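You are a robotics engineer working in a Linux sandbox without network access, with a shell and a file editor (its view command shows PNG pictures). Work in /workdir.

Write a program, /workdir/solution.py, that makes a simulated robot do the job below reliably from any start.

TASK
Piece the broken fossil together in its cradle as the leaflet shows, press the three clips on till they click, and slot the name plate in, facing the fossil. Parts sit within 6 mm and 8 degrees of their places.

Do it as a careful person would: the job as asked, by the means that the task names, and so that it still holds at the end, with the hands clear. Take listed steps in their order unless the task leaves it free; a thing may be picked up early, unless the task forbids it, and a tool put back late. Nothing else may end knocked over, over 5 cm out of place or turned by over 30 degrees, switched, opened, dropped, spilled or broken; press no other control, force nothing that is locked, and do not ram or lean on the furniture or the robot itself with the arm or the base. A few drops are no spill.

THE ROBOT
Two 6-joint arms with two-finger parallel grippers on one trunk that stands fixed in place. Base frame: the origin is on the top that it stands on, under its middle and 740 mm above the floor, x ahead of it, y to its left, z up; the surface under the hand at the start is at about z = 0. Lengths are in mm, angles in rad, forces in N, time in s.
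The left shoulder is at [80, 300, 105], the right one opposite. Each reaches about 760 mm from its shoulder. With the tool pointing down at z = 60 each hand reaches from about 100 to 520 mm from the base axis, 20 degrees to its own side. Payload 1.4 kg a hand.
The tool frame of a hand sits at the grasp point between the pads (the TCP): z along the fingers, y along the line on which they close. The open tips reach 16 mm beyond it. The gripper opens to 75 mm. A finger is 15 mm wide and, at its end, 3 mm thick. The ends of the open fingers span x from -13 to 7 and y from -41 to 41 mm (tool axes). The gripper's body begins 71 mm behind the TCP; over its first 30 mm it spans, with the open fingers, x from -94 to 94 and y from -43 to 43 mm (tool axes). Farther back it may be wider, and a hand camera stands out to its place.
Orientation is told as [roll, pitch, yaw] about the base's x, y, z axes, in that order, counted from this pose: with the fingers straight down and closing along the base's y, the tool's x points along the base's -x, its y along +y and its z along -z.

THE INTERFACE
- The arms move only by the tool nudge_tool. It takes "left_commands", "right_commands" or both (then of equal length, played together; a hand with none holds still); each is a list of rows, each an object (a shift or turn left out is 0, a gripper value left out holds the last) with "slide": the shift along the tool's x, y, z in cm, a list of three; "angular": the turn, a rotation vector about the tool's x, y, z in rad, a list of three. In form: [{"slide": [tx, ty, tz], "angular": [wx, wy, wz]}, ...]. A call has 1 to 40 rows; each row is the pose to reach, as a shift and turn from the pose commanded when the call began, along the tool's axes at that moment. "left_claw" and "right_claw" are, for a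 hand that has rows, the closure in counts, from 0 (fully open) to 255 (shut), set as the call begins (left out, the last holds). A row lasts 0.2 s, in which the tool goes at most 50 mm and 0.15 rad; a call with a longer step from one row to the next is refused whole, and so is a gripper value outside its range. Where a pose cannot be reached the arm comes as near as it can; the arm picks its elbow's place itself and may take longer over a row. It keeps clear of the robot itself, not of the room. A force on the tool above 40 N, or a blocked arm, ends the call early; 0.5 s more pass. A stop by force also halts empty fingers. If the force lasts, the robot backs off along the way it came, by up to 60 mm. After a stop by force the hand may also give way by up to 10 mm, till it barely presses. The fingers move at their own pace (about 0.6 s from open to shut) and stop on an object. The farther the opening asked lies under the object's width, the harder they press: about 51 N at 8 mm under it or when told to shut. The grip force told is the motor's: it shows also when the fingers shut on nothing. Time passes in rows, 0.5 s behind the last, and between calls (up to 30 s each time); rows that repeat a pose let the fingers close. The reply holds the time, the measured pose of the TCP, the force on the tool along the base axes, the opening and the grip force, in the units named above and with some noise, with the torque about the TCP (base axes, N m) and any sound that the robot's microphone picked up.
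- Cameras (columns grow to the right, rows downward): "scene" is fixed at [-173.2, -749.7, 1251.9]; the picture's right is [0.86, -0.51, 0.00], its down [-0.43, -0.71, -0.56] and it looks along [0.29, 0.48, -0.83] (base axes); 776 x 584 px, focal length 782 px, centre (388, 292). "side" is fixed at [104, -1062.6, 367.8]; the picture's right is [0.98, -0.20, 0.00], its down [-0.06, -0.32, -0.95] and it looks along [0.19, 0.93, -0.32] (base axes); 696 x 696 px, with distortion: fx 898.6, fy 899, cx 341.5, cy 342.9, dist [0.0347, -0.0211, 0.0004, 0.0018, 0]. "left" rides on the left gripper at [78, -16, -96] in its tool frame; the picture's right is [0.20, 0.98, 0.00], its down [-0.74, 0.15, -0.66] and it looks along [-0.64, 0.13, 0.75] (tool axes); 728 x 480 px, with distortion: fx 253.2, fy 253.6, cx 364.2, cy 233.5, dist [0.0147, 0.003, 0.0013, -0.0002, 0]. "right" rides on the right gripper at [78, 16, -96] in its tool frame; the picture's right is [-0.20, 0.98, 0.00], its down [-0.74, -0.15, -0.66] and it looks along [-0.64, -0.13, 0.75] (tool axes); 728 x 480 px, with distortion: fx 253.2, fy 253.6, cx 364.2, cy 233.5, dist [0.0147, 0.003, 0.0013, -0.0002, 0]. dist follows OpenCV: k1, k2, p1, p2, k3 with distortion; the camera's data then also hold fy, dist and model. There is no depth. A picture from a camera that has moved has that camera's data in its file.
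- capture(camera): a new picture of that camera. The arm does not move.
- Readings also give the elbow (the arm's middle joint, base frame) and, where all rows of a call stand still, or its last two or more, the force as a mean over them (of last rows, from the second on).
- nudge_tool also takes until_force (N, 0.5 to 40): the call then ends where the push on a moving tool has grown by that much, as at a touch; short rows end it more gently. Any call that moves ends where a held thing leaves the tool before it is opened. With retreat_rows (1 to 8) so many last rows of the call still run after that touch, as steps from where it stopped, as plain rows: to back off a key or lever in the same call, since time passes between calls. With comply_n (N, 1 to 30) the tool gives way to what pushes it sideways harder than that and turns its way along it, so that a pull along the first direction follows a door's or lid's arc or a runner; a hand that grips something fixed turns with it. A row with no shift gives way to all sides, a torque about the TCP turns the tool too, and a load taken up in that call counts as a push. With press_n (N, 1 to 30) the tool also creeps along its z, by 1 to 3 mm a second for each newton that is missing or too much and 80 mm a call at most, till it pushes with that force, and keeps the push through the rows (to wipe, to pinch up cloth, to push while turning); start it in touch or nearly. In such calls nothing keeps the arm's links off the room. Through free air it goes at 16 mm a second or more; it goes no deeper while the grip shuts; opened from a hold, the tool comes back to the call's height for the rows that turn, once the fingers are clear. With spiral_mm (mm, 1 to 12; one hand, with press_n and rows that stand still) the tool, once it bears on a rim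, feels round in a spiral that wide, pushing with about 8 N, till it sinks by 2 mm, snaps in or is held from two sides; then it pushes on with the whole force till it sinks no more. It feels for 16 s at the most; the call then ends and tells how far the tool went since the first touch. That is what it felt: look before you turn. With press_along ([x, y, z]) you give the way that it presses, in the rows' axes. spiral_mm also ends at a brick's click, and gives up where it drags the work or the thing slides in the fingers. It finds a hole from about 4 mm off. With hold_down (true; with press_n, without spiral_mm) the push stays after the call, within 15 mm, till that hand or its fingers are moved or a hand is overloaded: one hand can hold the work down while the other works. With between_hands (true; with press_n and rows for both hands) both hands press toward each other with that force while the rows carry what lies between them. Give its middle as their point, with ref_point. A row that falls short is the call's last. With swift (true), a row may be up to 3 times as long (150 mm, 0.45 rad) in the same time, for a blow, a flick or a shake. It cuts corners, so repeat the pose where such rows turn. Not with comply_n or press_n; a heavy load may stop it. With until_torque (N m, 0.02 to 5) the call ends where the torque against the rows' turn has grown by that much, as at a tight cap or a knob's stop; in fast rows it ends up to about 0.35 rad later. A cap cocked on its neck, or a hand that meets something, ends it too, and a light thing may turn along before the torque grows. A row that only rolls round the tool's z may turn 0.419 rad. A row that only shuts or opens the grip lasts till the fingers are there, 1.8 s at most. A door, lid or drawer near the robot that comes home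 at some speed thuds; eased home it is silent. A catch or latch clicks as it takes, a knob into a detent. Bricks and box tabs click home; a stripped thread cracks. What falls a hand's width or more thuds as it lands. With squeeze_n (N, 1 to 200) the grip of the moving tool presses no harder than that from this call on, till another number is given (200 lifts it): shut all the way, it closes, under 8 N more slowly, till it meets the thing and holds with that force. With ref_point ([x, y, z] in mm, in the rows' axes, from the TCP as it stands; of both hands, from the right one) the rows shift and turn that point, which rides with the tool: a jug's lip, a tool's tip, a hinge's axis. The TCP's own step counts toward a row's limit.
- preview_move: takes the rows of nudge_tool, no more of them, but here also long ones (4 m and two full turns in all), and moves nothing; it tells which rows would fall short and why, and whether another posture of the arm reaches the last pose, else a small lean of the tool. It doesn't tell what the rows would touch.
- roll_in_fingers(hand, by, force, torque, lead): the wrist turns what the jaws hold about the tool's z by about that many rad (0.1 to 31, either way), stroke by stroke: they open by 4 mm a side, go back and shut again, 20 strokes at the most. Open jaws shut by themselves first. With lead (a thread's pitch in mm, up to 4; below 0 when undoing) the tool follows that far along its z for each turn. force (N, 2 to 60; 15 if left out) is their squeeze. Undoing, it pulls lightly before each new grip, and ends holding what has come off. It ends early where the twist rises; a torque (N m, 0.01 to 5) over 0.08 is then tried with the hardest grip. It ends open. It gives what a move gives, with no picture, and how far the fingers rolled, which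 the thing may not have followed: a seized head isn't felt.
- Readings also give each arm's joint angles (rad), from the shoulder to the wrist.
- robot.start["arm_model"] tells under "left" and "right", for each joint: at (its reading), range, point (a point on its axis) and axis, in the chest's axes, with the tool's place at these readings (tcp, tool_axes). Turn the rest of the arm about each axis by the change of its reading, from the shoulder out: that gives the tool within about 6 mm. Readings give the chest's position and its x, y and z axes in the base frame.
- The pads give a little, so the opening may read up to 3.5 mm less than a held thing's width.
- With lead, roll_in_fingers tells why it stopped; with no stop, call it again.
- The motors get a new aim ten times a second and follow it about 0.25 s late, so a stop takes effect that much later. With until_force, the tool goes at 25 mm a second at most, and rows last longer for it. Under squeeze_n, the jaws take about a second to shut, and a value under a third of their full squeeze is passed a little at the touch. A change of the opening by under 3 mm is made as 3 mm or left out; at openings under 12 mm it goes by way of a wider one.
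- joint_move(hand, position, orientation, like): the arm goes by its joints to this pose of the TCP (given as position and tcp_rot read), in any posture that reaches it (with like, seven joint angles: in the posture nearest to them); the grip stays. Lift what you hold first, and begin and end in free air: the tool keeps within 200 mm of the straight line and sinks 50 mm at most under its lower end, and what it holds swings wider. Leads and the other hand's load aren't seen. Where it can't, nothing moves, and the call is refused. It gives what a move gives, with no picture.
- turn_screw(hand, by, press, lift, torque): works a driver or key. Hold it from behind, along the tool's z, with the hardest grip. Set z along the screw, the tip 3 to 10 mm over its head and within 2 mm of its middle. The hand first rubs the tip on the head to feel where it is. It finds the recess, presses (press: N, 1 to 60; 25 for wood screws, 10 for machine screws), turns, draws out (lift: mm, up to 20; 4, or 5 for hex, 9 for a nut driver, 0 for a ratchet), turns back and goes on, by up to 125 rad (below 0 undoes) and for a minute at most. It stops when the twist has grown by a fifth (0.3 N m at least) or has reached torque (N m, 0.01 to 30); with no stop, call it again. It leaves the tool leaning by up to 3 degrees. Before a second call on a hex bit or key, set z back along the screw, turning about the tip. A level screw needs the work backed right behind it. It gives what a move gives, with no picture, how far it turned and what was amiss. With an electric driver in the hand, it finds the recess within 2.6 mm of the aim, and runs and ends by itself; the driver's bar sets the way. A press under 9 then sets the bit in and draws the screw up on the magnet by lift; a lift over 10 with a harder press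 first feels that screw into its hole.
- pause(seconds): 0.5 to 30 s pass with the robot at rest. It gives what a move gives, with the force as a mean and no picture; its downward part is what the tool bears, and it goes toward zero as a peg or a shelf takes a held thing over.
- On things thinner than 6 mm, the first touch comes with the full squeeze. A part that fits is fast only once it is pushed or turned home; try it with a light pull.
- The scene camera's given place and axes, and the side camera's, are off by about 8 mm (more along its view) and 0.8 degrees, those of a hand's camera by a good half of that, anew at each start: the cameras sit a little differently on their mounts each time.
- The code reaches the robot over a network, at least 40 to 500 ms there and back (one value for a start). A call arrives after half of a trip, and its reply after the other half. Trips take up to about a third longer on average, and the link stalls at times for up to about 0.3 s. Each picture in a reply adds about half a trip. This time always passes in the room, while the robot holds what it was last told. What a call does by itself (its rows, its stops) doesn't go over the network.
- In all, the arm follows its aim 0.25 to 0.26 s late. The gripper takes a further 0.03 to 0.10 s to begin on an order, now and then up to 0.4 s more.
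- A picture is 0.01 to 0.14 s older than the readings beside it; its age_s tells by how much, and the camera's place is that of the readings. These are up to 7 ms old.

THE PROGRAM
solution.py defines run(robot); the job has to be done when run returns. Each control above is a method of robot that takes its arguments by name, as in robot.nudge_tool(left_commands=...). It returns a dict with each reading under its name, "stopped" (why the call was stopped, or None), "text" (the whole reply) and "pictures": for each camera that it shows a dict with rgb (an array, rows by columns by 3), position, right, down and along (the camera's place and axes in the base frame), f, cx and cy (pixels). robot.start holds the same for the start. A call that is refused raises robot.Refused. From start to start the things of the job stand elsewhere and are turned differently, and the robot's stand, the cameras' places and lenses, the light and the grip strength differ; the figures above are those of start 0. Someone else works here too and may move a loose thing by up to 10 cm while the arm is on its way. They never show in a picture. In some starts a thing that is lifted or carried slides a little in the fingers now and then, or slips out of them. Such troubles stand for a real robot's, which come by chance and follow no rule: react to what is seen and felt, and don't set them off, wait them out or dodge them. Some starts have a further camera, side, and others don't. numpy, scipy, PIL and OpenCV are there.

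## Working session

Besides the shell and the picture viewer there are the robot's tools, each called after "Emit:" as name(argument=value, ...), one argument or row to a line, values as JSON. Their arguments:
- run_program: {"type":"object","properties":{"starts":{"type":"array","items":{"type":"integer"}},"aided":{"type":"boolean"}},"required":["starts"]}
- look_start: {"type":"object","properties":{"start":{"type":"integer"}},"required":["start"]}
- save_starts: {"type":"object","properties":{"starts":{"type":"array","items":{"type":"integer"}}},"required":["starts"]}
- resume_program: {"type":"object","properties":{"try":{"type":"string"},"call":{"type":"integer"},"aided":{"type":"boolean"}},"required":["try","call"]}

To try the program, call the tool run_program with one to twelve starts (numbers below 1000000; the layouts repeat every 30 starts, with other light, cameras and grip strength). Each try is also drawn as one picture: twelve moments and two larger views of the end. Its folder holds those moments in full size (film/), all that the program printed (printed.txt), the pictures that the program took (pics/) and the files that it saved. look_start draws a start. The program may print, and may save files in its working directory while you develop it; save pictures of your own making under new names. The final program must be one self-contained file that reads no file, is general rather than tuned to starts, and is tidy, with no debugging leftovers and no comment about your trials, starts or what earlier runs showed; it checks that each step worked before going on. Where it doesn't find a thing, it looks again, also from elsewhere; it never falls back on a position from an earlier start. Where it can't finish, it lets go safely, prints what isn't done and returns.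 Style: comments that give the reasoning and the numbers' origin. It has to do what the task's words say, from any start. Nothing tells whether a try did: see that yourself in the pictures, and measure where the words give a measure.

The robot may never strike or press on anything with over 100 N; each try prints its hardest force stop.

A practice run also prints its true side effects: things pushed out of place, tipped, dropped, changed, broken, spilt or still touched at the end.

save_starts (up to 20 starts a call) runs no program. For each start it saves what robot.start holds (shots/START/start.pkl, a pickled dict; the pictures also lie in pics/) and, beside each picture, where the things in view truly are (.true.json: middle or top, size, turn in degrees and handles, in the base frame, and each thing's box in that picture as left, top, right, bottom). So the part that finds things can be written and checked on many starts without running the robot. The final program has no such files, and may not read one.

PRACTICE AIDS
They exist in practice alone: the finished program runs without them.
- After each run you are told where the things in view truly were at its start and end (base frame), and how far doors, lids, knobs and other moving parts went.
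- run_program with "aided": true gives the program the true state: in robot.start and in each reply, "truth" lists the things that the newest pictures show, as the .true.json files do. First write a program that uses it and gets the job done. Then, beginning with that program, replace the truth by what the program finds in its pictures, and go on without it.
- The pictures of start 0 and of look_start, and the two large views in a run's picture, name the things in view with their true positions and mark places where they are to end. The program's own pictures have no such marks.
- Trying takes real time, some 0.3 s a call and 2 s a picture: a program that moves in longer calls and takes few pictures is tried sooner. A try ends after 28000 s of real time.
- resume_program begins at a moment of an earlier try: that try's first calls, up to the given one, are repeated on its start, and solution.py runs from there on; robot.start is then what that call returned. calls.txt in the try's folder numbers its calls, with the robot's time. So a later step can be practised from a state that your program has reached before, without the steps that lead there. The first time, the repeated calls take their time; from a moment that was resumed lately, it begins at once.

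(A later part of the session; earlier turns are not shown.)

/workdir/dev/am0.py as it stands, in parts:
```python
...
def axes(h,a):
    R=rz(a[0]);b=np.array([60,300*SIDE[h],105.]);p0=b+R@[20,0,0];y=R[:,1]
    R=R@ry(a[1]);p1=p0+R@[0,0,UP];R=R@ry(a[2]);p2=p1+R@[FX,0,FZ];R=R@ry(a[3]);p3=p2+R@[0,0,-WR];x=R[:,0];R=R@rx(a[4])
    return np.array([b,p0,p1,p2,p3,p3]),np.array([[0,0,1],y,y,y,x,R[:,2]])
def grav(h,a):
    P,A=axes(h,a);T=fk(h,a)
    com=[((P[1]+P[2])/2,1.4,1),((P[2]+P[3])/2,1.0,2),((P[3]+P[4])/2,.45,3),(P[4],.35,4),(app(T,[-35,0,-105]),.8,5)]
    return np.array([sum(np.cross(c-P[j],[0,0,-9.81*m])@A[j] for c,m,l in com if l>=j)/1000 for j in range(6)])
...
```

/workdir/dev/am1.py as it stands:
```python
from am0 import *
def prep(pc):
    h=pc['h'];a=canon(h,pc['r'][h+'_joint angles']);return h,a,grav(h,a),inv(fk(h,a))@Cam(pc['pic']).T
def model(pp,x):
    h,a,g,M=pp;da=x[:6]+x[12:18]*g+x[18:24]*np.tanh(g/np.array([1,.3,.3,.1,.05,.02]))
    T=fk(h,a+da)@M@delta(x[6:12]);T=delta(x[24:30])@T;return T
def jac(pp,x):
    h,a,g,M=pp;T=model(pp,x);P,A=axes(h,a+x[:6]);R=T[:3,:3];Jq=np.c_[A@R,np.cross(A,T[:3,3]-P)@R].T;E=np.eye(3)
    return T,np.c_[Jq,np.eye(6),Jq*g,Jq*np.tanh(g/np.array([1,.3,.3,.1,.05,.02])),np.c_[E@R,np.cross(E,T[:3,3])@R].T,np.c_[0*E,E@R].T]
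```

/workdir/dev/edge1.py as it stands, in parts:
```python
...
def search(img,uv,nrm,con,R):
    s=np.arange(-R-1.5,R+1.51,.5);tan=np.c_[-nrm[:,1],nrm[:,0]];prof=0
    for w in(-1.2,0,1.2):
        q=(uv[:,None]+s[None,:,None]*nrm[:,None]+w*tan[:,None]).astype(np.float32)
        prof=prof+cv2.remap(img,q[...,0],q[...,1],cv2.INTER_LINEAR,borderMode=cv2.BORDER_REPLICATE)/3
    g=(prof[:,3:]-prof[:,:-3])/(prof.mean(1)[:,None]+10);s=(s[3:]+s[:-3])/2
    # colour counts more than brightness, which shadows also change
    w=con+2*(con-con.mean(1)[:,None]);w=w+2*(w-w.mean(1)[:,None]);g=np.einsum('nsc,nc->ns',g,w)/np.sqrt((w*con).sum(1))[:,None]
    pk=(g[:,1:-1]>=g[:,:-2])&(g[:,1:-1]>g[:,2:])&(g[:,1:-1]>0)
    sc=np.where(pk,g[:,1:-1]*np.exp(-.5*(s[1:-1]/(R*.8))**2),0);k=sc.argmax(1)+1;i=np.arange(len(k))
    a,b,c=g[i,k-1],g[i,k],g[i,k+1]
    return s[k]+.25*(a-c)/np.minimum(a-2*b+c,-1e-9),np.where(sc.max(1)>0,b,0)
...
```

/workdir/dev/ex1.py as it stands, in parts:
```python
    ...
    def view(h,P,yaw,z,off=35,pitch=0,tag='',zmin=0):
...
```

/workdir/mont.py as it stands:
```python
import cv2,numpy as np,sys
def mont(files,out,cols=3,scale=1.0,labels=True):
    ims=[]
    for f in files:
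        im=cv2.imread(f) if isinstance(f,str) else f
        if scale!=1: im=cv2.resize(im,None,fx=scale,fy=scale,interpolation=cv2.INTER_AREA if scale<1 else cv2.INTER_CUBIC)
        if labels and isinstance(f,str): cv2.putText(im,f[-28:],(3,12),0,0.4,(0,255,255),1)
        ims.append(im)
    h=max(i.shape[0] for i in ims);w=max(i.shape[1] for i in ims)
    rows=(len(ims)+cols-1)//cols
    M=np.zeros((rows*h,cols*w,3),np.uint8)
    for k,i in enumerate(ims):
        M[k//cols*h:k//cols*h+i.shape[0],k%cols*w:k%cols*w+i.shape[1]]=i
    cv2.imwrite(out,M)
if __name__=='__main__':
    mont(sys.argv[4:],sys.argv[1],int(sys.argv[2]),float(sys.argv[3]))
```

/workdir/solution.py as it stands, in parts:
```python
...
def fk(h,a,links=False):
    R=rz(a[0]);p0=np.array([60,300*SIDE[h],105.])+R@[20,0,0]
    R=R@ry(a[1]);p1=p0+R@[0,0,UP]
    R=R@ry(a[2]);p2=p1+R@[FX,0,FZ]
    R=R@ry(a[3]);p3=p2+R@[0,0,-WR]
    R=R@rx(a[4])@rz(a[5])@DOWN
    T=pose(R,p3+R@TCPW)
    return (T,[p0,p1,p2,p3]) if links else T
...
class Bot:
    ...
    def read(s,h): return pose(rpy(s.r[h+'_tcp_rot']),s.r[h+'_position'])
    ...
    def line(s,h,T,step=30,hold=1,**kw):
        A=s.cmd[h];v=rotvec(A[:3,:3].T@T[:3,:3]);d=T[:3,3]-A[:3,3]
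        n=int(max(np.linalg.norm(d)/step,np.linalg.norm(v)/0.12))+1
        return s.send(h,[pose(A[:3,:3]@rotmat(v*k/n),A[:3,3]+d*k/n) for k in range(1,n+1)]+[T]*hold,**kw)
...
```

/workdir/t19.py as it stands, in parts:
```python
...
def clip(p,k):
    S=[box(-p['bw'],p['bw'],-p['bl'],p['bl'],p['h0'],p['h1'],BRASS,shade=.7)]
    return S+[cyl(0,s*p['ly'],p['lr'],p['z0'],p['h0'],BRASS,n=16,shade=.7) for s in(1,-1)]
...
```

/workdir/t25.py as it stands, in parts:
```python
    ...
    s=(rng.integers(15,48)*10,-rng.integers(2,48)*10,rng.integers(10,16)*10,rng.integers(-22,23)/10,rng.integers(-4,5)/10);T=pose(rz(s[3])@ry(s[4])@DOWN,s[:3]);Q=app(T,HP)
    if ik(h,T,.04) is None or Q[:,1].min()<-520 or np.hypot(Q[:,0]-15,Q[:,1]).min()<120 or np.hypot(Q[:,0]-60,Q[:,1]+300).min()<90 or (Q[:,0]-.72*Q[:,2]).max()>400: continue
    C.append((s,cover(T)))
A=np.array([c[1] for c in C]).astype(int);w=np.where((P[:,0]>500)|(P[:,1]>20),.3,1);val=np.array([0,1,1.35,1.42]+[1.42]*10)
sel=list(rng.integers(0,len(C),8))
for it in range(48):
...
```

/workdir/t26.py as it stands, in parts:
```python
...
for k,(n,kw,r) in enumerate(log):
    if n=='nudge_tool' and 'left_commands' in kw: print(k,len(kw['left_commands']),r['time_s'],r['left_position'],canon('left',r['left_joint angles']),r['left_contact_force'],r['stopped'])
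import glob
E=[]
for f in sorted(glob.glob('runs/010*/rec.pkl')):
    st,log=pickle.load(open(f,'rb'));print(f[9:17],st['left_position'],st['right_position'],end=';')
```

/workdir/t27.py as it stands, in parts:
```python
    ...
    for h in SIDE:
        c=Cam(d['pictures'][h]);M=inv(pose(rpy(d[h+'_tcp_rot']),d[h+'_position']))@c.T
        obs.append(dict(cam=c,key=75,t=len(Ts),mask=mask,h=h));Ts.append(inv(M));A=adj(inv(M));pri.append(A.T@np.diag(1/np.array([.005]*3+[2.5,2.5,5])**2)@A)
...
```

```bash
mkdir -p /workdir/src; cd /workdir/src; cat > a_geometry.py <<'E'
"""Mounts the broken fossil in its cradle: nine pieces, three clips and the name plate.

The trough, the studs and the slot leave about 1 mm of play, while the arms' readings are off by
several degrees. So the hand cameras do the measuring: models of the things are fitted to the edges
in their pictures, and one Kalman filter keeps the things' poses together with each arm's errors.
A small planner chooses arm and grip. Where one grip cannot bring a part home, the part is set down
and taken anew, or passed to the other hand.

Lengths are in mm and angles in rad. Poses are 4x4 matrices; a small change of a pose is a 6-vector
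(turn, shift) in that pose's own axes.
"""
import itertools
import math

import cv2
import numpy as np
from scipy.optimize import linear_sum_assignment

# ------------------------------------------------------------------------------------- geometry

DOWN = np.diag([-1.0, 1.0, -1.0])  # the tool's axes at roll = pitch = yaw = 0
UP = np.array([0.0, 0.0, 1.0])


def rx(a):
    c, s = math.cos(a), math.sin(a)
    return np.array([[1, 0, 0], [0, c, -s], [0, s, c]])


def ry(a):
    c, s = math.cos(a), math.sin(a)
    return np.array([[c, 0, s], [0, 1, 0], [-s, 0, c]])


def rz(a):
    c, s = math.cos(a), math.sin(a)
    return np.array([[c, -s, 0], [s, c, 0], [0, 0, 1]])


def pose(R=None, t=(0, 0, 0)):
    T = np.eye(4)
    if R is not None:
        T[:3, :3] = R
    T[:3, 3] = t
    return T


def shift(x, y, z):
    return pose(None, (x, y, z))


def inv(T):
    return pose(T[:3, :3].T, -T[:3, :3].T @ T[:3, 3])


def apply(T, points):
    return np.asarray(points, float) @ T[:3, :3].T + T[:3, 3]


def turn(v):
    return cv2.Rodrigues(np.array(v, float))[0]


def turn_vector(R):
    return cv2.Rodrigues(np.ascontiguousarray(R))[0].ravel()


def delta(x):
    return pose(turn(x[:3]), x[3:6])


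def change(A, B):
    """The 6-vector x for which A @ delta(x) = B."""
    D = inv(A) @ B
    return np.concatenate([turn_vector(D[:3, :3]), D[:3, 3]])


def adjoint(T):
    """Carries a small change from the axes of T into those of its parent."""
    x, y, z = T[:3, 3]
    A = np.zeros((6, 6))
    A[:3, :3] = A[3:, 3:] = T[:3, :3]
    A[3:, :3] = np.array([[0, -z, y], [z, 0, -x], [-y, x, 0]]) @ T[:3, :3]
    return A


def unit(v):
    return v / (np.linalg.norm(v, axis=-1, keepdims=True) + 1e-12)


def spread(turns, shifts):
    """A pose's covariance from its standard deviations (one number or three of each kind)."""
    return np.diag(np.concatenate([np.ones(3) * turns, np.ones(3) * shifts]) ** 2)


# ----------------------------------------------------------------------------------- kinematics

# Link sizes and joint ranges are those of robot.start["arm_model"], with the joints counted so that
# all are 0 with the upper arm upright, the forearm level and the fingers down.
SIDES = {"left": 1, "right": -1}
UPPER_ARM, FOREARM, WRIST = 264.0, np.array([245.0, 0.0, 60.0]), 74.0
WRIST_TO_TCP = np.array([44.0, 0.0, 166.3])
LOWEST = np.array([-2.58, -1.535, -1.535, -3.106, -1.535, -2.059])
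HIGHEST = np.array([2.58, 2.059, 1.483, -0.035, 1.535, 2.059])


def arm_foot(side):
    return np.array([60.0, 300.0 * side, 105.0])


def linkage(side, a):
    """The tool's pose, and a point on each joint's axis and that axis, at the joint angles a."""
    foot, R = arm_foot(side), rz(a[0])
    across = R[:, 1]
    shoulder = foot + 20 * R[:, 0]
    elbow = shoulder + UPPER_ARM * (R @ ry(a[1]))[:, 2]
    wrist = elbow + R @ ry(a[1] + a[2]) @ FOREARM
    R = R @ ry(a[1] + a[2] + a[3])
    knuckle = wrist - WRIST * R[:, 2]
    S = R @ rx(a[4]) @ rz(a[5]) @ DOWN
    return (pose(S, knuckle + S @ WRIST_TO_TCP), np.array([foot, shoulder, elbow, wrist, knuckle, knuckle]),
            np.array([UP, across, across, across, R[:, 0], -S[:, 2]]))


def joint_angles(side, T):
    """The joint angles for a tool pose, elbow up, whatever their ranges; None if it lies too far."""
    w = T[:3, 3] - T[:3, :3] @ WRIST_TO_TCP - arm_foot(side)
    base = math.atan2(w[1], w[0])
    M = rz(-base) @ T[:3, :3] @ DOWN
    pitch = math.atan2(M[0, 2], M[2, 2])
    x, z = math.hypot(w[0], w[1]) - 20 + WRIST * math.sin(pitch), w[2] + WRIST * math.cos(pitch)
    d = math.hypot(x, z)
    c = (UPPER_ARM ** 2 + d * d - FOREARM @ FOREARM) / (2 * UPPER_ARM * d)
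    if abs(c) > 0.98:
        return None
    shoulder = math.atan2(x, z) - math.acos(c)
    fore = (math.atan2(UPPER_ARM * math.cos(shoulder) - z, x - UPPER_ARM * math.sin(shoulder))
            + math.atan2(FOREARM[2], FOREARM[0]))
    return np.array([base, shoulder, fore - shoulder, pitch - fore, math.asin(max(-1, min(1, -M[1, 2]))),
                     math.atan2(M[1, 0], M[1, 1])])


# Rough masses (kg) of upper arm, forearm, wrist, knuckle and hand, and which of them each joint bears.
BORNE = np.array([1.4, 1.0, 0.45, 0.35, 0.8]) * np.triu(np.ones((6, 5)), -1)


def weight_torques(T, points, axes):
    """The torque (N m) that the arm's own weight puts on each joint."""
    centres = np.vstack([(points[1:4] + points[2:5]) / 2, points[4], apply(T, [-35, 0, -105])])
    lever = BORNE @ centres - BORNE.sum(1)[:, None] * points
    return 9.81e-3 * (lever[:, 0] * axes[:, 1] - lever[:, 1] * axes[:, 0])
E
cat > b_shapes.py <<'E'


# --------------------------------------------------------------------------------------- shapes

# Colours as the hand cameras see them in plain light; only their ratios are used.
TABLE, LINEN, RIM, WOOD = (140, 138, 128), (190, 168, 125), (175, 125, 80), (165, 110, 65)
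FELT, BRASS, STEEL = (125, 45, 48), (200, 150, 45), (48, 44, 42)
STONE, GREY, WHITE = (40, 37, 34), (78, 76, 80), (195, 190, 182)


def solid(bottom, top, colour, shade=0.55, smooth=False, faces=None):
    """A convex solid between two polygons. Faces 0 and 1 are these, and the sides follow. Upright
    faces are darker by `shade`; the sides of a smooth solid show as edges only in its outline."""
    n = len(bottom)
    corners = np.array(list(bottom) + list(top), float)
    rings = [list(range(n)), list(range(n, 2 * n))] + [[i, (i + 1) % n, n + (i + 1) % n, n + i] for i in range(n)]
    middles = np.array([corners[r].mean(0) for r in rings])
    normals = unit(np.array([np.cross(corners[r] - m, np.roll(corners[r], -1, 0) - m).sum(0)
                             for r, m in zip(rings, middles)]))
    normals *= np.sign((normals * (middles - corners.mean(0))).sum(1))[:, None]
    colours = np.outer(shade + (1 - shade) * np.clip(normals[:, 2], 0, 1), colour)
    for face, own in (faces or {}).items():
        colours[face] = own
    edges = []  # two corners, two faces, smooth or not
    for i in range(n):
        j = (i + 1) % n
        edges += [(i, j, 0, 2 + i, 0), (n + i, n + j, 1, 2 + i, 0), (i, n + i, 2 + i, 2 + (i - 1) % n, smooth)]
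    return corners, normals, (normals * middles).sum(1), colours, np.array(edges, int)


def slab(outline, z0, z1, colour, **looks):
    return solid([(x, y, z0) for x, y in outline], [(x, y, z1) for x, y in outline], colour, **looks)


def box(x0, x1, y0, y1, z0, z1, colour, **looks):
    return slab([(x0, y0), (x1, y0), (x1, y1), (x0, y1)], z0, z1, colour, **looks)


def rod(x, y, radius, z0, z1, colour, sides=12, **looks):
    a = np.arange(sides) * 2 * np.pi / sides
    return slab(np.c_[x + radius * np.cos(a), y + radius * np.sin(a)], z0, z1, colour, smooth=True, **looks)


def frame(x, y, inner, outer, z0, z1, colour):
    """Four walls round (x, y), from the inner half sizes to the outer ones."""
    walls = []
    for s in (1, -1):
        walls.append(box(x - inner[0], x + inner[0], y + s * inner[1], y + s * outer[1], z0, z1, colour))
        walls.append(box(x + s * inner[0], x + s * outer[0], y - outer[1], y + outer[1], z0, z1, colour))
    return walls


class Shape:
    """A union of convex solids, with points every `step` mm along its edges."""

    def __init__(self, solids, step):
        self.hulls = [s[0] for s in solids]
        self.corners, self.normals, self.levels, self.colours = (np.concatenate([s[k] for s in solids])
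                                                                 for k in range(4))
        counts = [len(s[1]) for s in solids]
        self.first = np.cumsum([0] + counts[:-1])
        self.owner = np.repeat(np.arange(len(solids)), counts)
        firsts = np.cumsum([0] + [len(h) for h in self.hulls])
        edges = np.concatenate([s[4] + [c, c, f, f, 0] for s, c, f in zip(solids, firsts, self.first)])
        start = self.corners[edges[:, 0]]
        along = self.corners[edges[:, 1]] - start
        parts = np.maximum(1, (np.linalg.norm(along, axis=1) / step).astype(int))
        e = np.repeat(np.arange(len(edges)), parts)
        self.points = start[e] + along[e] * np.concatenate([(np.arange(n) + 0.5) / n for n in parts])[:, None]
        self.steps = (along / parts[:, None])[e]
        self.faces, self.smooth = edges[e, 2:4], edges[e, 4] > 0
        self.skin = np.vstack([self.corners, self.points[::max(1, round(3 / step))]])
        self.low, self.high = self.corners.min(0), self.corners.max(0)
        self.centre, self.radius = (self.low + self.high) / 2, np.linalg.norm(self.high - self.low) / 2

    def cast(self, eye, rays):
        """Where rays from the eye first meet the shape (in ray lengths, inf if not), and on which face."""
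        depth, face = np.full(len(rays), np.inf), np.zeros(len(rays), int)
        with np.errstate(divide="ignore", invalid="ignore"):
            a, b = (self.low - eye) / rays, (self.high - eye) / rays
            near = np.minimum(a, b).max(1) <= np.maximum(a, b).min(1)
            if near.any():
                slope = (rays[near] @ self.normals.T).astype(np.float32)
                t = (self.levels - self.normals @ eye).astype(np.float32) / slope
                enter = np.where(slope < 0, t, np.float32(0))
                first = np.maximum.reduceat(enter, self.first, 1)
                last = np.minimum.reduceat(np.where(slope >= 0, t, np.float32(1e6)), self.first, 1)
                first = np.where((first < last) & (first > 0), first, np.inf)
                depth[near] = first.min(1)
                face[near] = np.where(self.owner == first.argmin(1)[:, None], enter, -1).argmax(1)
        return depth, face

    def distance(self, points, limit):
        """How near the points come to the shape (below 0 if inside), told up to `limit`."""
        points = points[((points > self.low - limit) & (points < self.high + limit)).all(1)]
        if not len(points):
            return limit
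        return min(limit, np.maximum.reduceat(points @ self.normals.T - self.levels, self.first, 1).min())


def clearance(a, Ta, b, Tb, limit):
    """The gap between two placed shapes, told up to `limit`."""
    D = inv(Tb) @ Ta
    if np.linalg.norm(apply(D, a.centre) - b.centre) > a.radius + b.radius + limit:
        return limit
    return min(b.distance(apply(D, a.skin), limit), a.distance(apply(inv(D), b.skin), limit))


# All sizes below were measured on the things themselves with the hand cameras.
# The cradle's frame: origin on the table under its middle, x toward the wide end, y toward the slot.
DECK, TROUGH_Y, TROUGH_END, TROUGH_DEPTH = 26.0, -8.0, 140.5, 5.0
STUDS_X, STUD_Y, STUD_HEIGHT = (93.0, 0.0, -93.0), 38.0, 6.0
SLOT_Y, SLOT_DEPTH = 55.0, 9.0
BOARD_HALF, BOARD_FLOOR = (109.8, 129.8), 9.0
STAND_AT = (50.0, 95.0, BOARD_FLOOR)  # the plate's stand on its board
TAPER = 13 / 280


def half_width(x):
    """The fossil's half width at x along the trough."""
    return 17.76 + TAPER * x


# The pieces, from the narrow end: where each one's middle belongs, its length along the centre line,
# and the slopes dx/dy of the ten cuts.
PIECE_X = (-123.7, -93.5, -62.6, -32.0, -1.3, 30.6, 62.3, 93.5, 123.8)
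PIECE_LENGTH = (32.1, 27.4, 33.6, 26.6, 34.0, 28.9, 33.7, 27.9, 31.9)
CUTS = (0.0, 0.411, -0.300, 0.120, 0.420, -0.200, 0.246, -0.319, 0.095, 0.0)
# Across the top, in half widths: the black bevel begins, the white border begins, the centre lines.
BEVEL, BORDER, CENTRE_LINES = 0.851, 0.758, (0.134, 0.048)
# Where the white arcs cross the centre line.
SEPTA = (-139.7, -131, -121.7, -112.5, -102.7, -93, -82.7, -71.7, -60.7, -50, -38.7, -26, -13, -0.7, 13.5, 27.7,
         42, 56.7, 72, 88.7, 105.2, 122, 139.7)


def piece_shape(k):
    """Origin under the middle, x toward the wide end. The sides are upright for the first 14 mm."""
    half = [(1, 0), (1, 14)] + [(f, 20.85 - 2.02 * f * f) for f in (BEVEL, BORDER, *CENTRE_LINES)]
    ends = []
    for x, slope in ((-PIECE_LENGTH[k] / 2, CUTS[k]), (PIECE_LENGTH[k] / 2, CUTS[k + 1])):
        section = [(f * half_width(PIECE_X[k] + x) / (1 - f * TAPER * slope), z)
                   for f, z in half + [(-f, z) for f, z in half[::-1]]]
        ends.append([(x + y * slope, y, z) for y, z in section])
    return Shape([solid(*ends, STONE, shade=1, faces=dict(zip(range(4, 11), itertools.cycle((WHITE, GREY)))))], 1.5)


def cradle_shape():
    def level(x, y, z):
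        return [(-x, -y, z), (x, -y, z), (x, y, z), (-x, y, z)]

    end, y, top = TROUGH_END, TROUGH_Y, DECK + 4.9
    narrow, wide, rim = 12.34, 24.92, 4.6  # the trough's inner half widths, and its rim's width
    felt = [(0.6 - end, y - narrow + 1), (end - 0.6, y - wide + 1), (end - 0.6, y + wide - 1),
            (0.6 - end, y + narrow - 1)]
    solids = [box(-157, 157, -65.2, 65.2, 0, DECK - 0.8, WOOD, shade=0.8),
              solid(level(157, 65.2, DECK - 0.8), level(156.2, 64.4, DECK), WOOD, shade=0.8),
              slab(felt, DECK, DECK + 0.3, FELT),
              box(-end - 7.5, -end, y - narrow - rim, y + narrow + rim, DECK, top, WOOD),
              box(end, end + 7.5, y - wide - rim, y + wide + rim, DECK, top, WOOD)]
    for s in (1, -1):
        solids.append(slab([(-end, y + s * narrow), (end, y + s * wide), (end, y + s * (wide + rim)),
                            (-end, y + s * (narrow + rim))], DECK, top, WOOD))
        solids += [rod(x, y + s * STUD_Y, 2.4, DECK, DECK + STUD_HEIGHT, (130, 80, 20), sides=8, shade=0.9,
                       faces={1: (220, 180, 80)}) for x in STUDS_X]
    return Shape(solids + frame(0, SLOT_Y, (35.7, 3.2), (40.5, 7.1), DECK, DECK + SLOT_DEPTH, WOOD), 3.5)


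def hand_shape(opening, side):
    """Fingers, their base plates, the rails, the motor, the camera and the wrist, in the tool's frame."""
    def section(s, z, x0, x1, y0, y1):
        return [(x, s * (opening / 2 + y), z) for x, y in ((x1, y0), (x1, y1), (x0, y1), (x0, y0))]

    solids = []
    for s in (1, -1):
        cuts = [section(s, 16, -6, 6.5, 0, 3), section(s, -12, -30, 6.5, 0.6, 7.6), section(s, -52, -62, 6.5, 3, 25)]
        solids += [solid(a, b, STEEL) for a, b in zip(cuts, cuts[1:])]
        solids.append(solid(section(s, -52, -92, 6.5, 3, 27), section(s, -68, -92, 6.5, 3, 27), STEEL))
    y = -16 * side
    return Shape(solids + [box(-94, 6, -43, 43, -101, -68, STEEL), box(-80, -8, -36, 36, -200, -101, STEEL),
                           box(-8, 80, y - 10, y + 10, -130, -116, STEEL),
                           solid([(94, y - 21, -83), (94, y + 21, -83), (63, y + 21, -111), (63, y - 21, -111)],
                                 [(109, y - 21, -101), (109, y + 21, -101), (78, y + 21, -129), (78, y - 21, -129)],
                                 STEEL)], 7)


def finger_shape(opening):
    """The fingers as their own camera sees them."""
    solids = []
    for s in (1, -1):
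        cuts = [[(x, s * (opening / 2 + y), z) for x, y in ((x1, y0), (x1, y1), (x0, y1), (x0, y0))]
                for z, x0, x1, y0, y1 in ((14.8, -5.4, 6.4, -0.1, 2.7), (-12.3, -29.7, 6.4, 0.7, 7.6),
                                          (-46.3, -55, 5.7, 2.9, 22.6))]
        solids += [solid(a, b, STEEL, shade=1) for a, b in zip(cuts, cuts[1:])]
    return Shape(solids, 1.5)


CRADLE = cradle_shape()
PIECES = [piece_shape(k) for k in range(9)]
BOARD = Shape([box(-BOARD_HALF[0], BOARD_HALF[0], -BOARD_HALF[1], BOARD_HALF[1], 0, BOARD_FLOOR, RIM, faces={1: LINEN})]
              + frame(0, 0, np.subtract(BOARD_HALF, 5), BOARD_HALF, BOARD_FLOOR, 11.9, RIM), 5)
STAND = Shape(frame(0, 0, (35.9, 2.7), (40.4, 7), 0, 8.7, (120, 80, 50)), 2)
# The clip's origin lies between the ends of its legs, with y along the bar.
CLIP = Shape([box(-5.05, 5.05, -43, 43, 23.8, 31.8, BRASS, shade=0.7)]
             + [rod(0, y, 5.2, 0, 23.8, BRASS, shade=0.7) for y in (STUD_Y, -STUD_Y)], 1.5)
# The plate's origin lies under its middle, with x along it; the print faces -y.
PLATE = Shape([box(-34.7, 34.7, -1.9, 1.9, 0, 45.8, (55, 52, 50), faces={2: (200, 195, 180)})], 1.5)
E
cat > c_vision.py <<'E'


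# --------------------------------------------------------------------------------------- vision

class View:
    """A hand camera's picture, with the readings that belong to it."""

    def __init__(self, arm, picture, readings):
        self.arm, self.readings, self.rgb = arm, readings, np.asarray(picture["rgb"])
        self.image = cv2.GaussianBlur(self.rgb.astype(np.float32), (0, 0), 0.6)
        self.focal = np.array([picture["f"], picture.get("fy", picture["f"])], float)
        self.middle = np.array([picture["cx"], picture["cy"]], float)
        self.distortion = np.array(picture.get("dist", np.zeros(5)), float)
        # The picture's lowest third shows little but the gripper's body.
        self.size = np.array([self.rgb.shape[1], 0.66 * self.rgb.shape[0]])

    def pixels(self, points):
        """Projects points given in the camera's frame. Those behind it land outside the picture."""
        p = np.clip(points[..., :2] / np.maximum(points[..., 2:], 1e-3), -2, 2)
        x, y = p[..., 0], p[..., 1]
        k1, k2, p1, p2, k3 = self.distortion
        r = x * x + y * y
        g = 1 + r * (k1 + r * (k2 + r * k3))
        bent = np.stack([x * g + 2 * p1 * x * y + p2 * (r + 2 * x * x), y * g + p1 * (r + 2 * y * y) + 2 * p2 * x * y], -1)
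        return bent * self.focal + self.middle

    def inside(self, uv, margin=3):
        return ((uv > margin) & (uv < self.size - 1 - margin)).all(-1)

    def paint(self, shapes, grow):
        """The pixels that the placed shapes cover, widened by `grow` pixels."""
        mask = np.zeros(self.rgb.shape[:2], np.uint8)
        for shape, T in shapes:
            for hull in shape.hulls:
                corners = apply(T, hull)
                if corners[:, 2].min() > 15:
                    cv2.fillConvexPoly(mask, cv2.convexHull(self.pixels(corners).round().astype(np.int32)), 1)
        return cv2.dilate(mask, np.ones((2 * grow + 1, 2 * grow + 1), np.uint8)) > 0

    def flatten(self, picture, T, xs, ys):
        """Resamples a picture on a grid in the plane z = 0 of the pose T (camera's frame); 0 where unseen."""
        x, y = np.meshgrid(xs, ys)
        uv = self.pixels(apply(T, np.dstack([x, y, 0 * x]))).astype(np.float32)
        uv[~self.inside(uv, 0)] = -9
        return cv2.remap(picture, uv[..., 0], uv[..., 1], cv2.INTER_LINEAR)


class Outline:
    """Those edge points of a placed shape that should show in a view, with the change of colour
    to be expected across each. `others` may hide them or lie behind them."""

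    def __init__(self, view, shape, T, others):
        self.view = view
        eye = inv(T)[:3, 3]
        front = (shape.normals @ eye > shape.levels)[shape.faces]
        rim = front[:, 0] != front[:, 1]
        points = apply(T, shape.points)
        uv = view.pixels(points)
        i = np.flatnonzero(np.where(shape.smooth, rim, front.any(1)) & (points[:, 2] > 25) & (points[:, 2] < 480)
                           & view.inside(uv))
        points, uv, steps = points[i], uv[i], shape.steps[i] @ T[:3, :3].T
        along = view.pixels(points + 0.05 * steps) - uv
        aside = unit(np.cross(points, steps)) * points[:, 2:] * (0.6 / view.focal[0])
        normal = unit(along)[:, ::-1] * [-1, 1]
        normal *= np.sign(((view.pixels(points + aside) - uv) * normal).sum(1))[:, None]
        # Two rays, 0.6 pixels to either side of each point, tell what the edge parts.
        rays = np.vstack([points + aside, points - aside])
        depth, face = shape.cast(eye, rays @ T[:3, :3])
        colour = np.where(np.isfinite(depth)[:, None], shape.colours[face], TABLE)
        faces = np.tile(shape.faces[i], (2, 1))
        own = np.isfinite(depth) & ((face[:, None] == faces).any(1)
                                    | np.tile(rim[i], 2) & (shape.owner[face] == shape.owner[faces[:, 0]]))
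        for other, To in others:
            nearer, face = other.cast(inv(To)[:3, 3], rays @ To[:3, :3])
            hit = nearer < depth
            depth[hit], colour[hit], own[hit] = nearer[hit], other.colours[face[hit]], False
        a, b = colour.reshape(2, -1, 3)
        contrast = (a - b) / (a + b)
        strong = np.linalg.norm(contrast, axis=1)
        keep = own.reshape(2, -1).any(0) & (own | (depth > 0.985)).reshape(2, -1).all(0) & (strong > 0.12)
        self.uv, self.normal, self.contrast = uv[keep], normal[keep], contrast[keep]
        # A point counts by the pixels that it stands for, and less where its edge is faint.
        self.weight = (np.minimum(20 * np.linalg.norm(along, axis=1), 5) * np.clip(strong / 0.4, 0.5, 1))[keep]
        self.length = self.weight.sum()
        # How far each point moves along its normal as the pose changes.
        slope = np.stack([((view.pixels(points[keep] + 0.01 * T[:3, k]) - self.uv) * self.normal).sum(1) * 100
                          for k in range(3)], 1)
        self.slope = np.hstack([np.cross(shape.points[i][keep], slope), slope])

    def edges(self, reach, most):
        """The `most` best matching edges within `reach` pixels of each point: offsets, and strengths of 0 to 1."""
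        s = np.arange(-reach - 1.5, reach + 1.51, 0.5)
        profile = 0
        for aside in (-1.2, 0, 1.2):
            at = (self.uv + aside * self.normal[:, ::-1] * [-1, 1])[:, None] + s[:, None] * self.normal[:, None]
            at = at.astype(np.float32)
            profile = profile + cv2.remap(self.view.image, at[..., 0], at[..., 1], cv2.INTER_LINEAR,
                                          borderMode=cv2.BORDER_REPLICATE) / 3
        level = cv2.blur(profile, (11, 1), borderType=cv2.BORDER_REPLICATE)
        step = (profile[:, 3:] - profile[:, :-3]) / (level[:, 2:-1] + 10)
        # Hue counts three times as much as brightness, which shadows change too.
        mix = self.contrast + 8 * (self.contrast - self.contrast.mean(1, keepdims=True))
        match = np.einsum("nsc,nc->ns", step, mix) / (mix * self.contrast).sum(1)[:, None]
        a, b, c = match[:, :-2], match[:, 1:-1], match[:, 2:]
        peak = np.where((b >= a) & (b > c), b, 0)
        best = np.argsort(-peak, 1)[:, :most]
        a, b, c, peak = (np.take_along_axis(v, best, 1) for v in (a, b, c, peak))
        offset = s[best + 1] + 0.75 + np.clip(0.25 * (a - c) / np.minimum(a - 2 * b + c, -1e-9), -0.5, 0.5)
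        return offset, np.clip((peak - 0.08) / 0.35, 0, 1)


class Fit:
    """Fits a shape to a view's edges, from the expected pose T (camera's frame) with covariance S.

    Many starts drawn from S slide to their nearest edges at once, in ever tighter passes, so that a
    wrong edge nearby does not trap the fit. Gives the pose T, the information H about it, the length of
    outline in view (pixels) and the quality: the share of that length which lies on a matching edge."""

    def __init__(self, view, shape, T, S, others):
        self.T, self.H, self.length, self.quality = T, np.zeros((6, 6)), 0.0, 0.0
        prior, scatter = np.linalg.inv(S), np.linalg.cholesky(S)
        draws = np.random.default_rng(0).standard_normal((96, 6))
        draws[0] = 0
        for final in itertools.chain([False] * 3, [True]):
            outline = Outline(view, shape, self.T, others)
            self.length = outline.length
            if outline.length < 50:
                return
            doubt = 3 * np.percentile(np.linalg.norm(outline.slope @ scatter, axis=1), 80)
            final = final or doubt < 2.5
            reach = 2.5 if final else min(max(doubt, 4), 32)
            offset, strength = outline.edges(reach, 2 if final else 3 if reach < 12 else 5)
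            some = slice(None, None, 1 if final else 1 + len(offset) // 200)
            J, offset, strength, weight = outline.slope[some], offset[some], strength[some], outline.weight[some]
            # Neighbouring pixels share their errors: 8 count as one reading, and there are 80 at the most.
            weight = weight * min(outline.length / 8, 80) / weight.sum()
            products = (J[:, :, None] * J[:, None, :]).reshape(-1, 36)
            so_far = change(T, self.T)
            x = draws[:1 if final else 24 if reach < 12 else 96] @ scatter.T
            for width in np.geomspace(reach / 2.5, max(0.8, reach / 10), 7):
                near = strength * np.exp(-0.5 * ((offset - (x @ J.T)[..., None]) / width) ** 2)
                held = near.max(2) * weight
                goal = offset[np.arange(len(J)), near.argmax(2)]
                H = (held @ products).reshape(-1, 6, 6) / (0.6 * width) ** 2
                x = np.linalg.solve(H + prior, ((held * goal) @ J / (0.6 * width) ** 2 - prior @ so_far)[..., None])[..., 0]
            best = np.argmax(3 * held.sum(1) - 0.5 * ((x + so_far) @ prior * (x + so_far)).sum(1))
            self.T = self.T @ delta(x[best])
            if final:
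                self.H, self.quality = H[best], held[best].sum() / weight.sum()
                return
            scatter = scatter * min(0.25, 8 / doubt)
E
cd ..; cat > dev/build.py <<'E'
import glob,sys
def source(): return ''.join(open(f).read() for f in sorted(glob.glob('/workdir/src/[a-z]_*.py')))
if __name__=='__main__':
    s=source()
    for f in sys.argv[1:]: s+=open(f).read()
    compile(s,'solution.py','exec');open('/workdir/solution.py','w').write(s);print(s.count('\n'),'lines')
E
python - <<'E'
import sys,time;sys.path.insert(0,'/workdir/dev')
import build,am0,numpy as np
t=time.time();exec(build.source());print(time.time()-t)
a=np.array([.3,.2,.1,-.5,.3,1.]);T,P,A=linkage(1,a);print(abs(T-am0.fk('left',a)).max(),joint_angles(1,T),weight_torques(T,P,A),am0.grav('left',a),abs(A-am0.axes('left',a)[1]).max())
print([len(s.points) for s in (CRADLE,BOARD,CLIP,PLATE,PIECES[4],hand_shape(40,1))],[len(s.skin) for s in (CRADLE,BOARD,CLIP,PLATE,PIECES[4],hand_shape(40,1))])
E
```

```text
0.03275752067565918
2.842170943040401e-14 [ 0.3  0.2  0.1 -0.5  0.3  1. ] [ 0.     7.141  5.443  0.256 -0.084 -0.001] [ 0.     7.141  5.443  0.256 -0.084 -0.001] 1.1102230246251565e-16
[2564, 1148, 680, 312, 404, 718] [2748, 1188, 396, 164, 226, 798]
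```

```bash
cd /workdir/src; cat > d_state.py <<'E'


# ---------------------------------------------------------------------------- what is known

class Filter:
    """One Kalman filter over the errors of both arms and the poses of all things."""

    def __init__(self):
        self.P, self.members = np.zeros((0, 0)), []

    def add(self, member, deviations):
        n = len(self.P)
        self.P = np.pad(self.P, (0, len(deviations)))
        self.P[n:, n:] = np.diag(np.square(deviations))
        self.members.append(member)
        return slice(n, len(self.P))

    def reset(self, slot, S):
        self.P[slot, :] = self.P[:, slot] = 0
        self.P[slot, slot] = S

    def correct(self, x):
        for member in self.members:
            member.correct(x[member.slot])


class Arm:
    """An arm's readings, and the errors that part them from the truth: six each for the joints' zeros,
    their sag (rad per N m), the foot's pose, a rest that changes with the posture, and the camera's mount."""

    # The means are the sag that this kind of arm shows under its own weight; the deviations
    # add up to the few millimetres and 2 to 6 degrees that the arms are specified with.
    MEAN = np.r_[0, 0, 0.024, 0, 0, 0, 0, 0.001, -0.002, 0.011, 0.016, 0.017, 0, -0.018, np.zeros(16)]
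    DEVIATION = np.r_[0.045, 0.015, 0.018, 0.055, 0.045, 0.045, 1e-4, 0.002, 0.003, 0.006, 0.01, 0.02,
                      0.007, 0.007, 0.02, 3, 3, 3, [0.003] * 3, [0.8] * 3, [0.005] * 3, 2.6, 2.6, 5]

    def __init__(self, name, start, kalman):
        self.name, self.side, self.kalman = name, SIDES[name], kalman
        self.errors, self.slot = self.MEAN.copy(), kalman.add(self, self.DEVIATION)
        self.joints = self.held = None
        self.take(start)
        self.command = self.read
        picture = start["pictures"][name]
        u, _, v = np.linalg.svd(np.c_[picture["right"], picture["down"], picture["along"]])
        self.mount = inv(self.read) @ pose(u @ v, picture["position"])

    def take(self, readings):
        roll, pitch, yaw = readings[self.name + "_tcp_rot"]
        self.read = pose(rz(yaw) @ ry(pitch) @ rx(roll) @ DOWN, readings[self.name + "_position"])
        q, s = readings[self.name + "_joint angles"], self.side
        joints = np.array([-s * q[0], q[1], q[3] - np.pi / 2, q[4] - np.pi / 2, s * (q[5] - np.pi / 2), s * q[6]])
        if self.joints is not None:
            # What is known of the posture's own error fades over about a radian of joint travel.
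            kept = math.exp(-np.sum((joints - self.joints) ** 2) / 0.5 - np.linalg.norm(joints - self.joints) / 3)
            rest, P = slice(self.slot.start + 18, self.slot.start + 24), self.kalman.P
            self.errors[18:24] *= kept
            P[rest, :] *= kept
            P[:, rest] *= kept
            P[rest, rest] += (1 - kept ** 2) * np.diag(self.DEVIATION[18:24] ** 2)
        self.joints, self.opening = joints, readings[self.name + "_width"]
        self.force = np.array(readings[self.name + "_contact_force"], float)
        nominal = linkage(s, joints)
        self.torques = weight_torques(*nominal)
        self.rounding = inv(nominal[0]) @ self.read  # the pose is told more finely than the angles

    def correct(self, x):
        self.errors += x

    def placed(self):
        """The tool's true pose, and how it changes with the filter's state."""
        e = self.errors
        T, points, axes = linkage(self.side, self.joints + e[:6] + e[6:12] * self.torques)
        by_joint = np.hstack([axes @ T[:3, :3], np.cross(axes, T[:3, 3] - points) @ T[:3, :3]]).T
        T = delta(e[12:18]) @ T @ self.rounding @ delta(e[18:24])
        J = np.zeros((6, len(self.kalman.P)))
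        J[:, self.slot] = np.hstack([by_joint, by_joint * self.torques, adjoint(inv(T)), np.eye(6), np.zeros((6, 6))])
        return T, J

    def where(self):
        return self.placed()[0]

    def on_tool(self):
        """The camera's pose in the tool's frame."""
        return self.mount @ delta(self.errors[24:])

    def camera(self):
        T, J = self.placed()
        J = adjoint(inv(self.on_tool())) @ J
        J[:, self.slot.stop - 6:self.slot.stop] += np.eye(6)
        return T @ self.on_tool(), J

    def solve(self, T, margin=None):
        """The joint readings at which the tool truly has the pose T. None if there are none, or if they do
        not lie `margin` within the joints' ranges."""
        e = self.errors
        a = joint_angles(self.side, inv(delta(e[12:18])) @ T @ inv(delta(e[18:24])))
        if a is None:
            return None
        a -= e[:6]
        if margin is not None and (np.minimum(a - LOWEST, HIGHEST - a) < margin - 0.05).any():
            return None
        a -= e[6:12] * weight_torques(*linkage(self.side, a))
        return None if margin is not None and (np.minimum(a - LOWEST, HIGHEST - a) < margin).any() else a

    def tool_at(self, a):
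        """The tool's true pose at the joint readings a."""
        e = self.errors
        true = a + e[:6] + e[6:12] * weight_torques(*linkage(self.side, a))
        return delta(e[12:18]) @ linkage(self.side, true)[0] @ delta(e[18:24])


class Thing:
    """Its pose T is None while it is not found, and counts from its parent: an arm that holds it,
    a thing that it sits in, or None for the table."""

    def __init__(self, kalman, name, kind, shape):
        self.kalman, self.name, self.kind, self.shape = kalman, name, kind, shape
        self.slot = kalman.add(self, np.ones(6))
        self.T = self.parent = None
        self.done = False

    def put(self, T, S, parent=None):
        self.T, self.parent = T, parent
        self.kalman.reset(self.slot, S)

    def lose(self):
        self.put(None, np.eye(6))
        self.done = False

    def loosen(self, turns, shifts):
        self.kalman.P[self.slot, self.slot] += spread(turns, shifts)

    def correct(self, x):
        if self.T is not None and x.any():
            self.T = self.T @ delta(x)

    def placed(self):
        if self.parent is None:
            T, J = self.T, np.zeros((6, len(self.kalman.P)))
        else:
            T, J = self.parent.placed()
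            T, J = T @ self.T, adjoint(inv(self.T)) @ J
        J[:, self.slot] += np.eye(6)
        return T, J

    def where(self):
        return self.T if self.parent is None else self.parent.where() @ self.T

    def middle(self):
        return apply(self.where(), self.shape.centre)

    def hand_to(self, parent):
        """Lets it ride with another parent from now on, keeping what is known of its pose."""
        T, J = self.placed()
        if parent is not None:
            base, by_parent = parent.placed()
            T = inv(base) @ T
            J = J - adjoint(inv(T)) @ by_parent
        P = self.kalman.P
        P[self.slot, :] = J @ P
        P[:, self.slot] = P @ J.T
        self.T, self.parent = T, parent
E
cd ..; cat > dev/load.py <<'E'
import sys,glob,pickle,time,json;sys.path[:0]=['/workdir/dev','/workdir']
import build,numpy as np,cv2
from mont import mont
np.set_printoptions(precision=2,suppress=True,linewidth=170)
open('/tmp/sol.py','w').write(build.source());sys.path.insert(0,'/tmp')
import sol
from sol import *
def load(run):
    start,log=pickle.load(open(f'{run}/rec.pkl','rb'))
    for k,p in start['pictures'].items(): p['rgb']=cv2.imread(f'{run}/pics/000_{k}.png')[:,:,::-1].copy()
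    files=iter(sorted((f for f in glob.glob(f'{run}/pics/*.png') if '/000_' not in f),key=lambda f:int(f.split('/')[-1].split('_')[0])))
    for n,kw,r in log:
        for k,p in r['pictures'].items(): p['file']=next(files,None)
    return start,log
def rgb(p): return {**p,'rgb':cv2.imread(p['file'])[:,:,::-1].copy()}
def survey_views(run,arms):
    start,log=load(run);last=start;V=[]
    for n,kw,r in log:
        if n=='capture': V.append(View(arms[kw['camera']],rgb(r['pictures'][kw['camera']]),last))
        else: last=r
    return V[:18]
def truth(run):
    s=int(run.split('start')[1])%30;th={}
    for f in sorted(glob.glob(f'/workdir/shots/{s}/pics/*.true.json')):
        for t in json.load(open(f))['things']: th[(t['name'],tuple(t['centre']))]=t
    return list(th.values())
E
cat > t28.py <<'E'
from dev.load import *
ims=[]
for run in sorted(glob.glob('runs/010*')):
    st,_=load(run);K=Filter();arms={h:Arm(h,st,K) for h in SIDES};xs=np.arange(80,540,2.5);ys=np.arange(520,-650,-2.5);best=0*xs*ys[:,None];M=np.zeros(best.shape+(3,),np.uint8)
    for v in survey_views(run,arms):
        v.arm.take(v.readings);C=v.arm.camera()[0];m=~v.paint([(hand_shape(0,v.arm.side),inv(v.arm.on_tool()))],10)
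        im=v.flatten(np.dstack([v.rgb,m*np.uint8(255)]),inv(C)@shift(0,0,15),xs,ys);w=(im[...,3]>250)/(1+np.hypot(xs-C[0,3],ys[:,None]-C[1,3]))
        M[w>best]=im[w>best][:,2::-1];best=np.maximum(w,best)
    M=np.ascontiguousarray(M.transpose(1,0,2)[::-1]);cv2.putText(M,run[14:],(2,15),0,.5,(0,255,0));ims.append(M)
mont(ims,'v/a.png',3)
E
python t28.py
```

```text
(no output)
```

View /workdir/v/a.png

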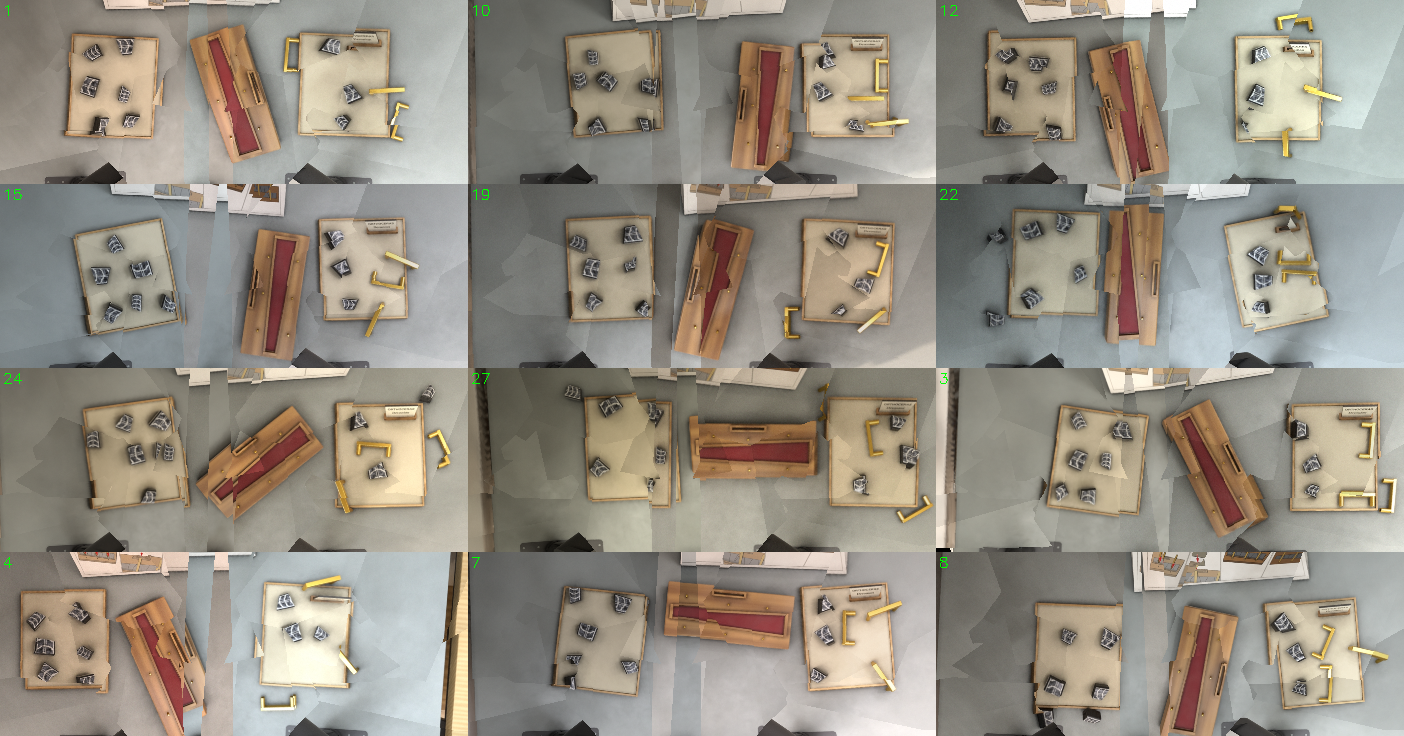

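```bash
cd /workdir; cat > t29.py <<'E'
from dev.load import *
st,log=load('runs/010_start3');P=[r['pictures']['left'] for n,kw,r in log if n=='capture' and 'left' in r['pictures']]
f=sorted(glob.glob('runs/010_start3/film/*'));print(f)
mont([cv2.imread(P[5]['file']),cv2.imread(P[8]['file']),st['pictures']['scene']['rgb'][:,:,::-1],cv2.imread(f[6])],'v/a.png',2,.7)
E
python t29.py
```

```text
['runs/010_start3/film/00_0s.png', 'runs/010_start3/film/01_6s.png', 'runs/010_start3/film/02_13s.png', 'runs/010_start3/film/03_13s.png', 'runs/010_start3/film/04_18s.png', 'runs/010_start3/film/05_24s.png', 'runs/010_start3/film/06_32s.png', 'runs/010_start3/film/07_39s.png', 'runs/010_start3/film/08_44s.png', 'runs/010_start3/film/09_44s.png', 'runs/010_start3/film/10_50s.png', 'runs/010_start3/film/11_52s.png']
```

View /workdir/v/a.png

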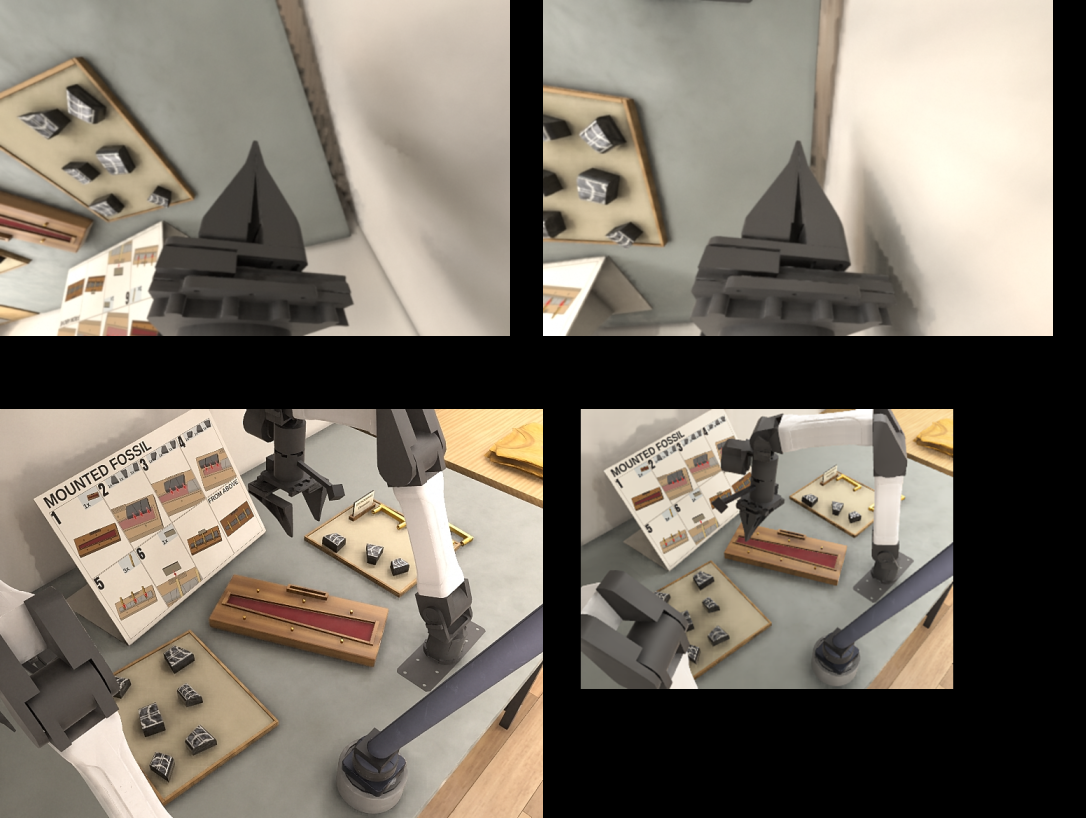

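```bash
cd /workdir; sed -i -e 's/Q\[:,1\].min()<-520/Q[:,1].min()<-450 or app(T,[-44,0,-166])[1]<-385 or fk(h,ik(h,T),True)[1][1][1]<-390/' -e 's/>\.72$/>np.where(P[:,1]<-540,.66,.72)/' -e 's/len(C),8/len(C),7/;s/k=it%8/k=it%7/' t25.py; python t25.py | tail -22
```

```text
(250.0, -360.0, 140.0, 0.0, 0.1) [-0.235 -0.028  0.246 -0.12  -0.023  0.234]
(300.0, -370.0, 150.0, 1.3, 0.4) [ 0.117  0.036  0.242 -0.12  -0.369  1.154]
(270.0, -350.0, 150.0, 2.0, 0.4) [ 0.269 -0.407  0.598 -0.258 -0.395  1.745]
(320.0, -360.0, 150.0, 0.4, 0.0) [-0.142  0.123  0.025 -0.148 -0.     0.542]
(290.0, -200.0, 150.0, -1.6, 0.4) [-0.023 -0.173  0.433 -0.263  0.4   -1.577]
(310.0, -90.0, 150.0, -1.0, 0.2) [ 0.465  0.212 -0.032 -0.159  0.199 -1.462]
(320.0, -50.0, 150.0, -1.4, 0.2) [ 0.57   0.177  0.011 -0.267  0.184 -1.977]
..122222111..111111111........................
1122222222222311111111122122222211111...11....
112222222222322111112222222222221111111111....
.2222222222322111222222221122223222211111.....
.12222222221111112232222211122333222221111....
.122222221111111123344211111133332222221111...
.112222111111111232222222222223333222211111...
.11122221211111222222222111123333333321121....
.11112211221113322222222211122334332111.11....
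.111122233222343333322212222333333311111111...
.111112233333222322322222223333333211111111...
.111111333333332223111111233333332221111111...
.11111123333332223221111122222221122111111....
.111112233322222222222122222221111111.........
.111111112222211111222122222211111111.........
```

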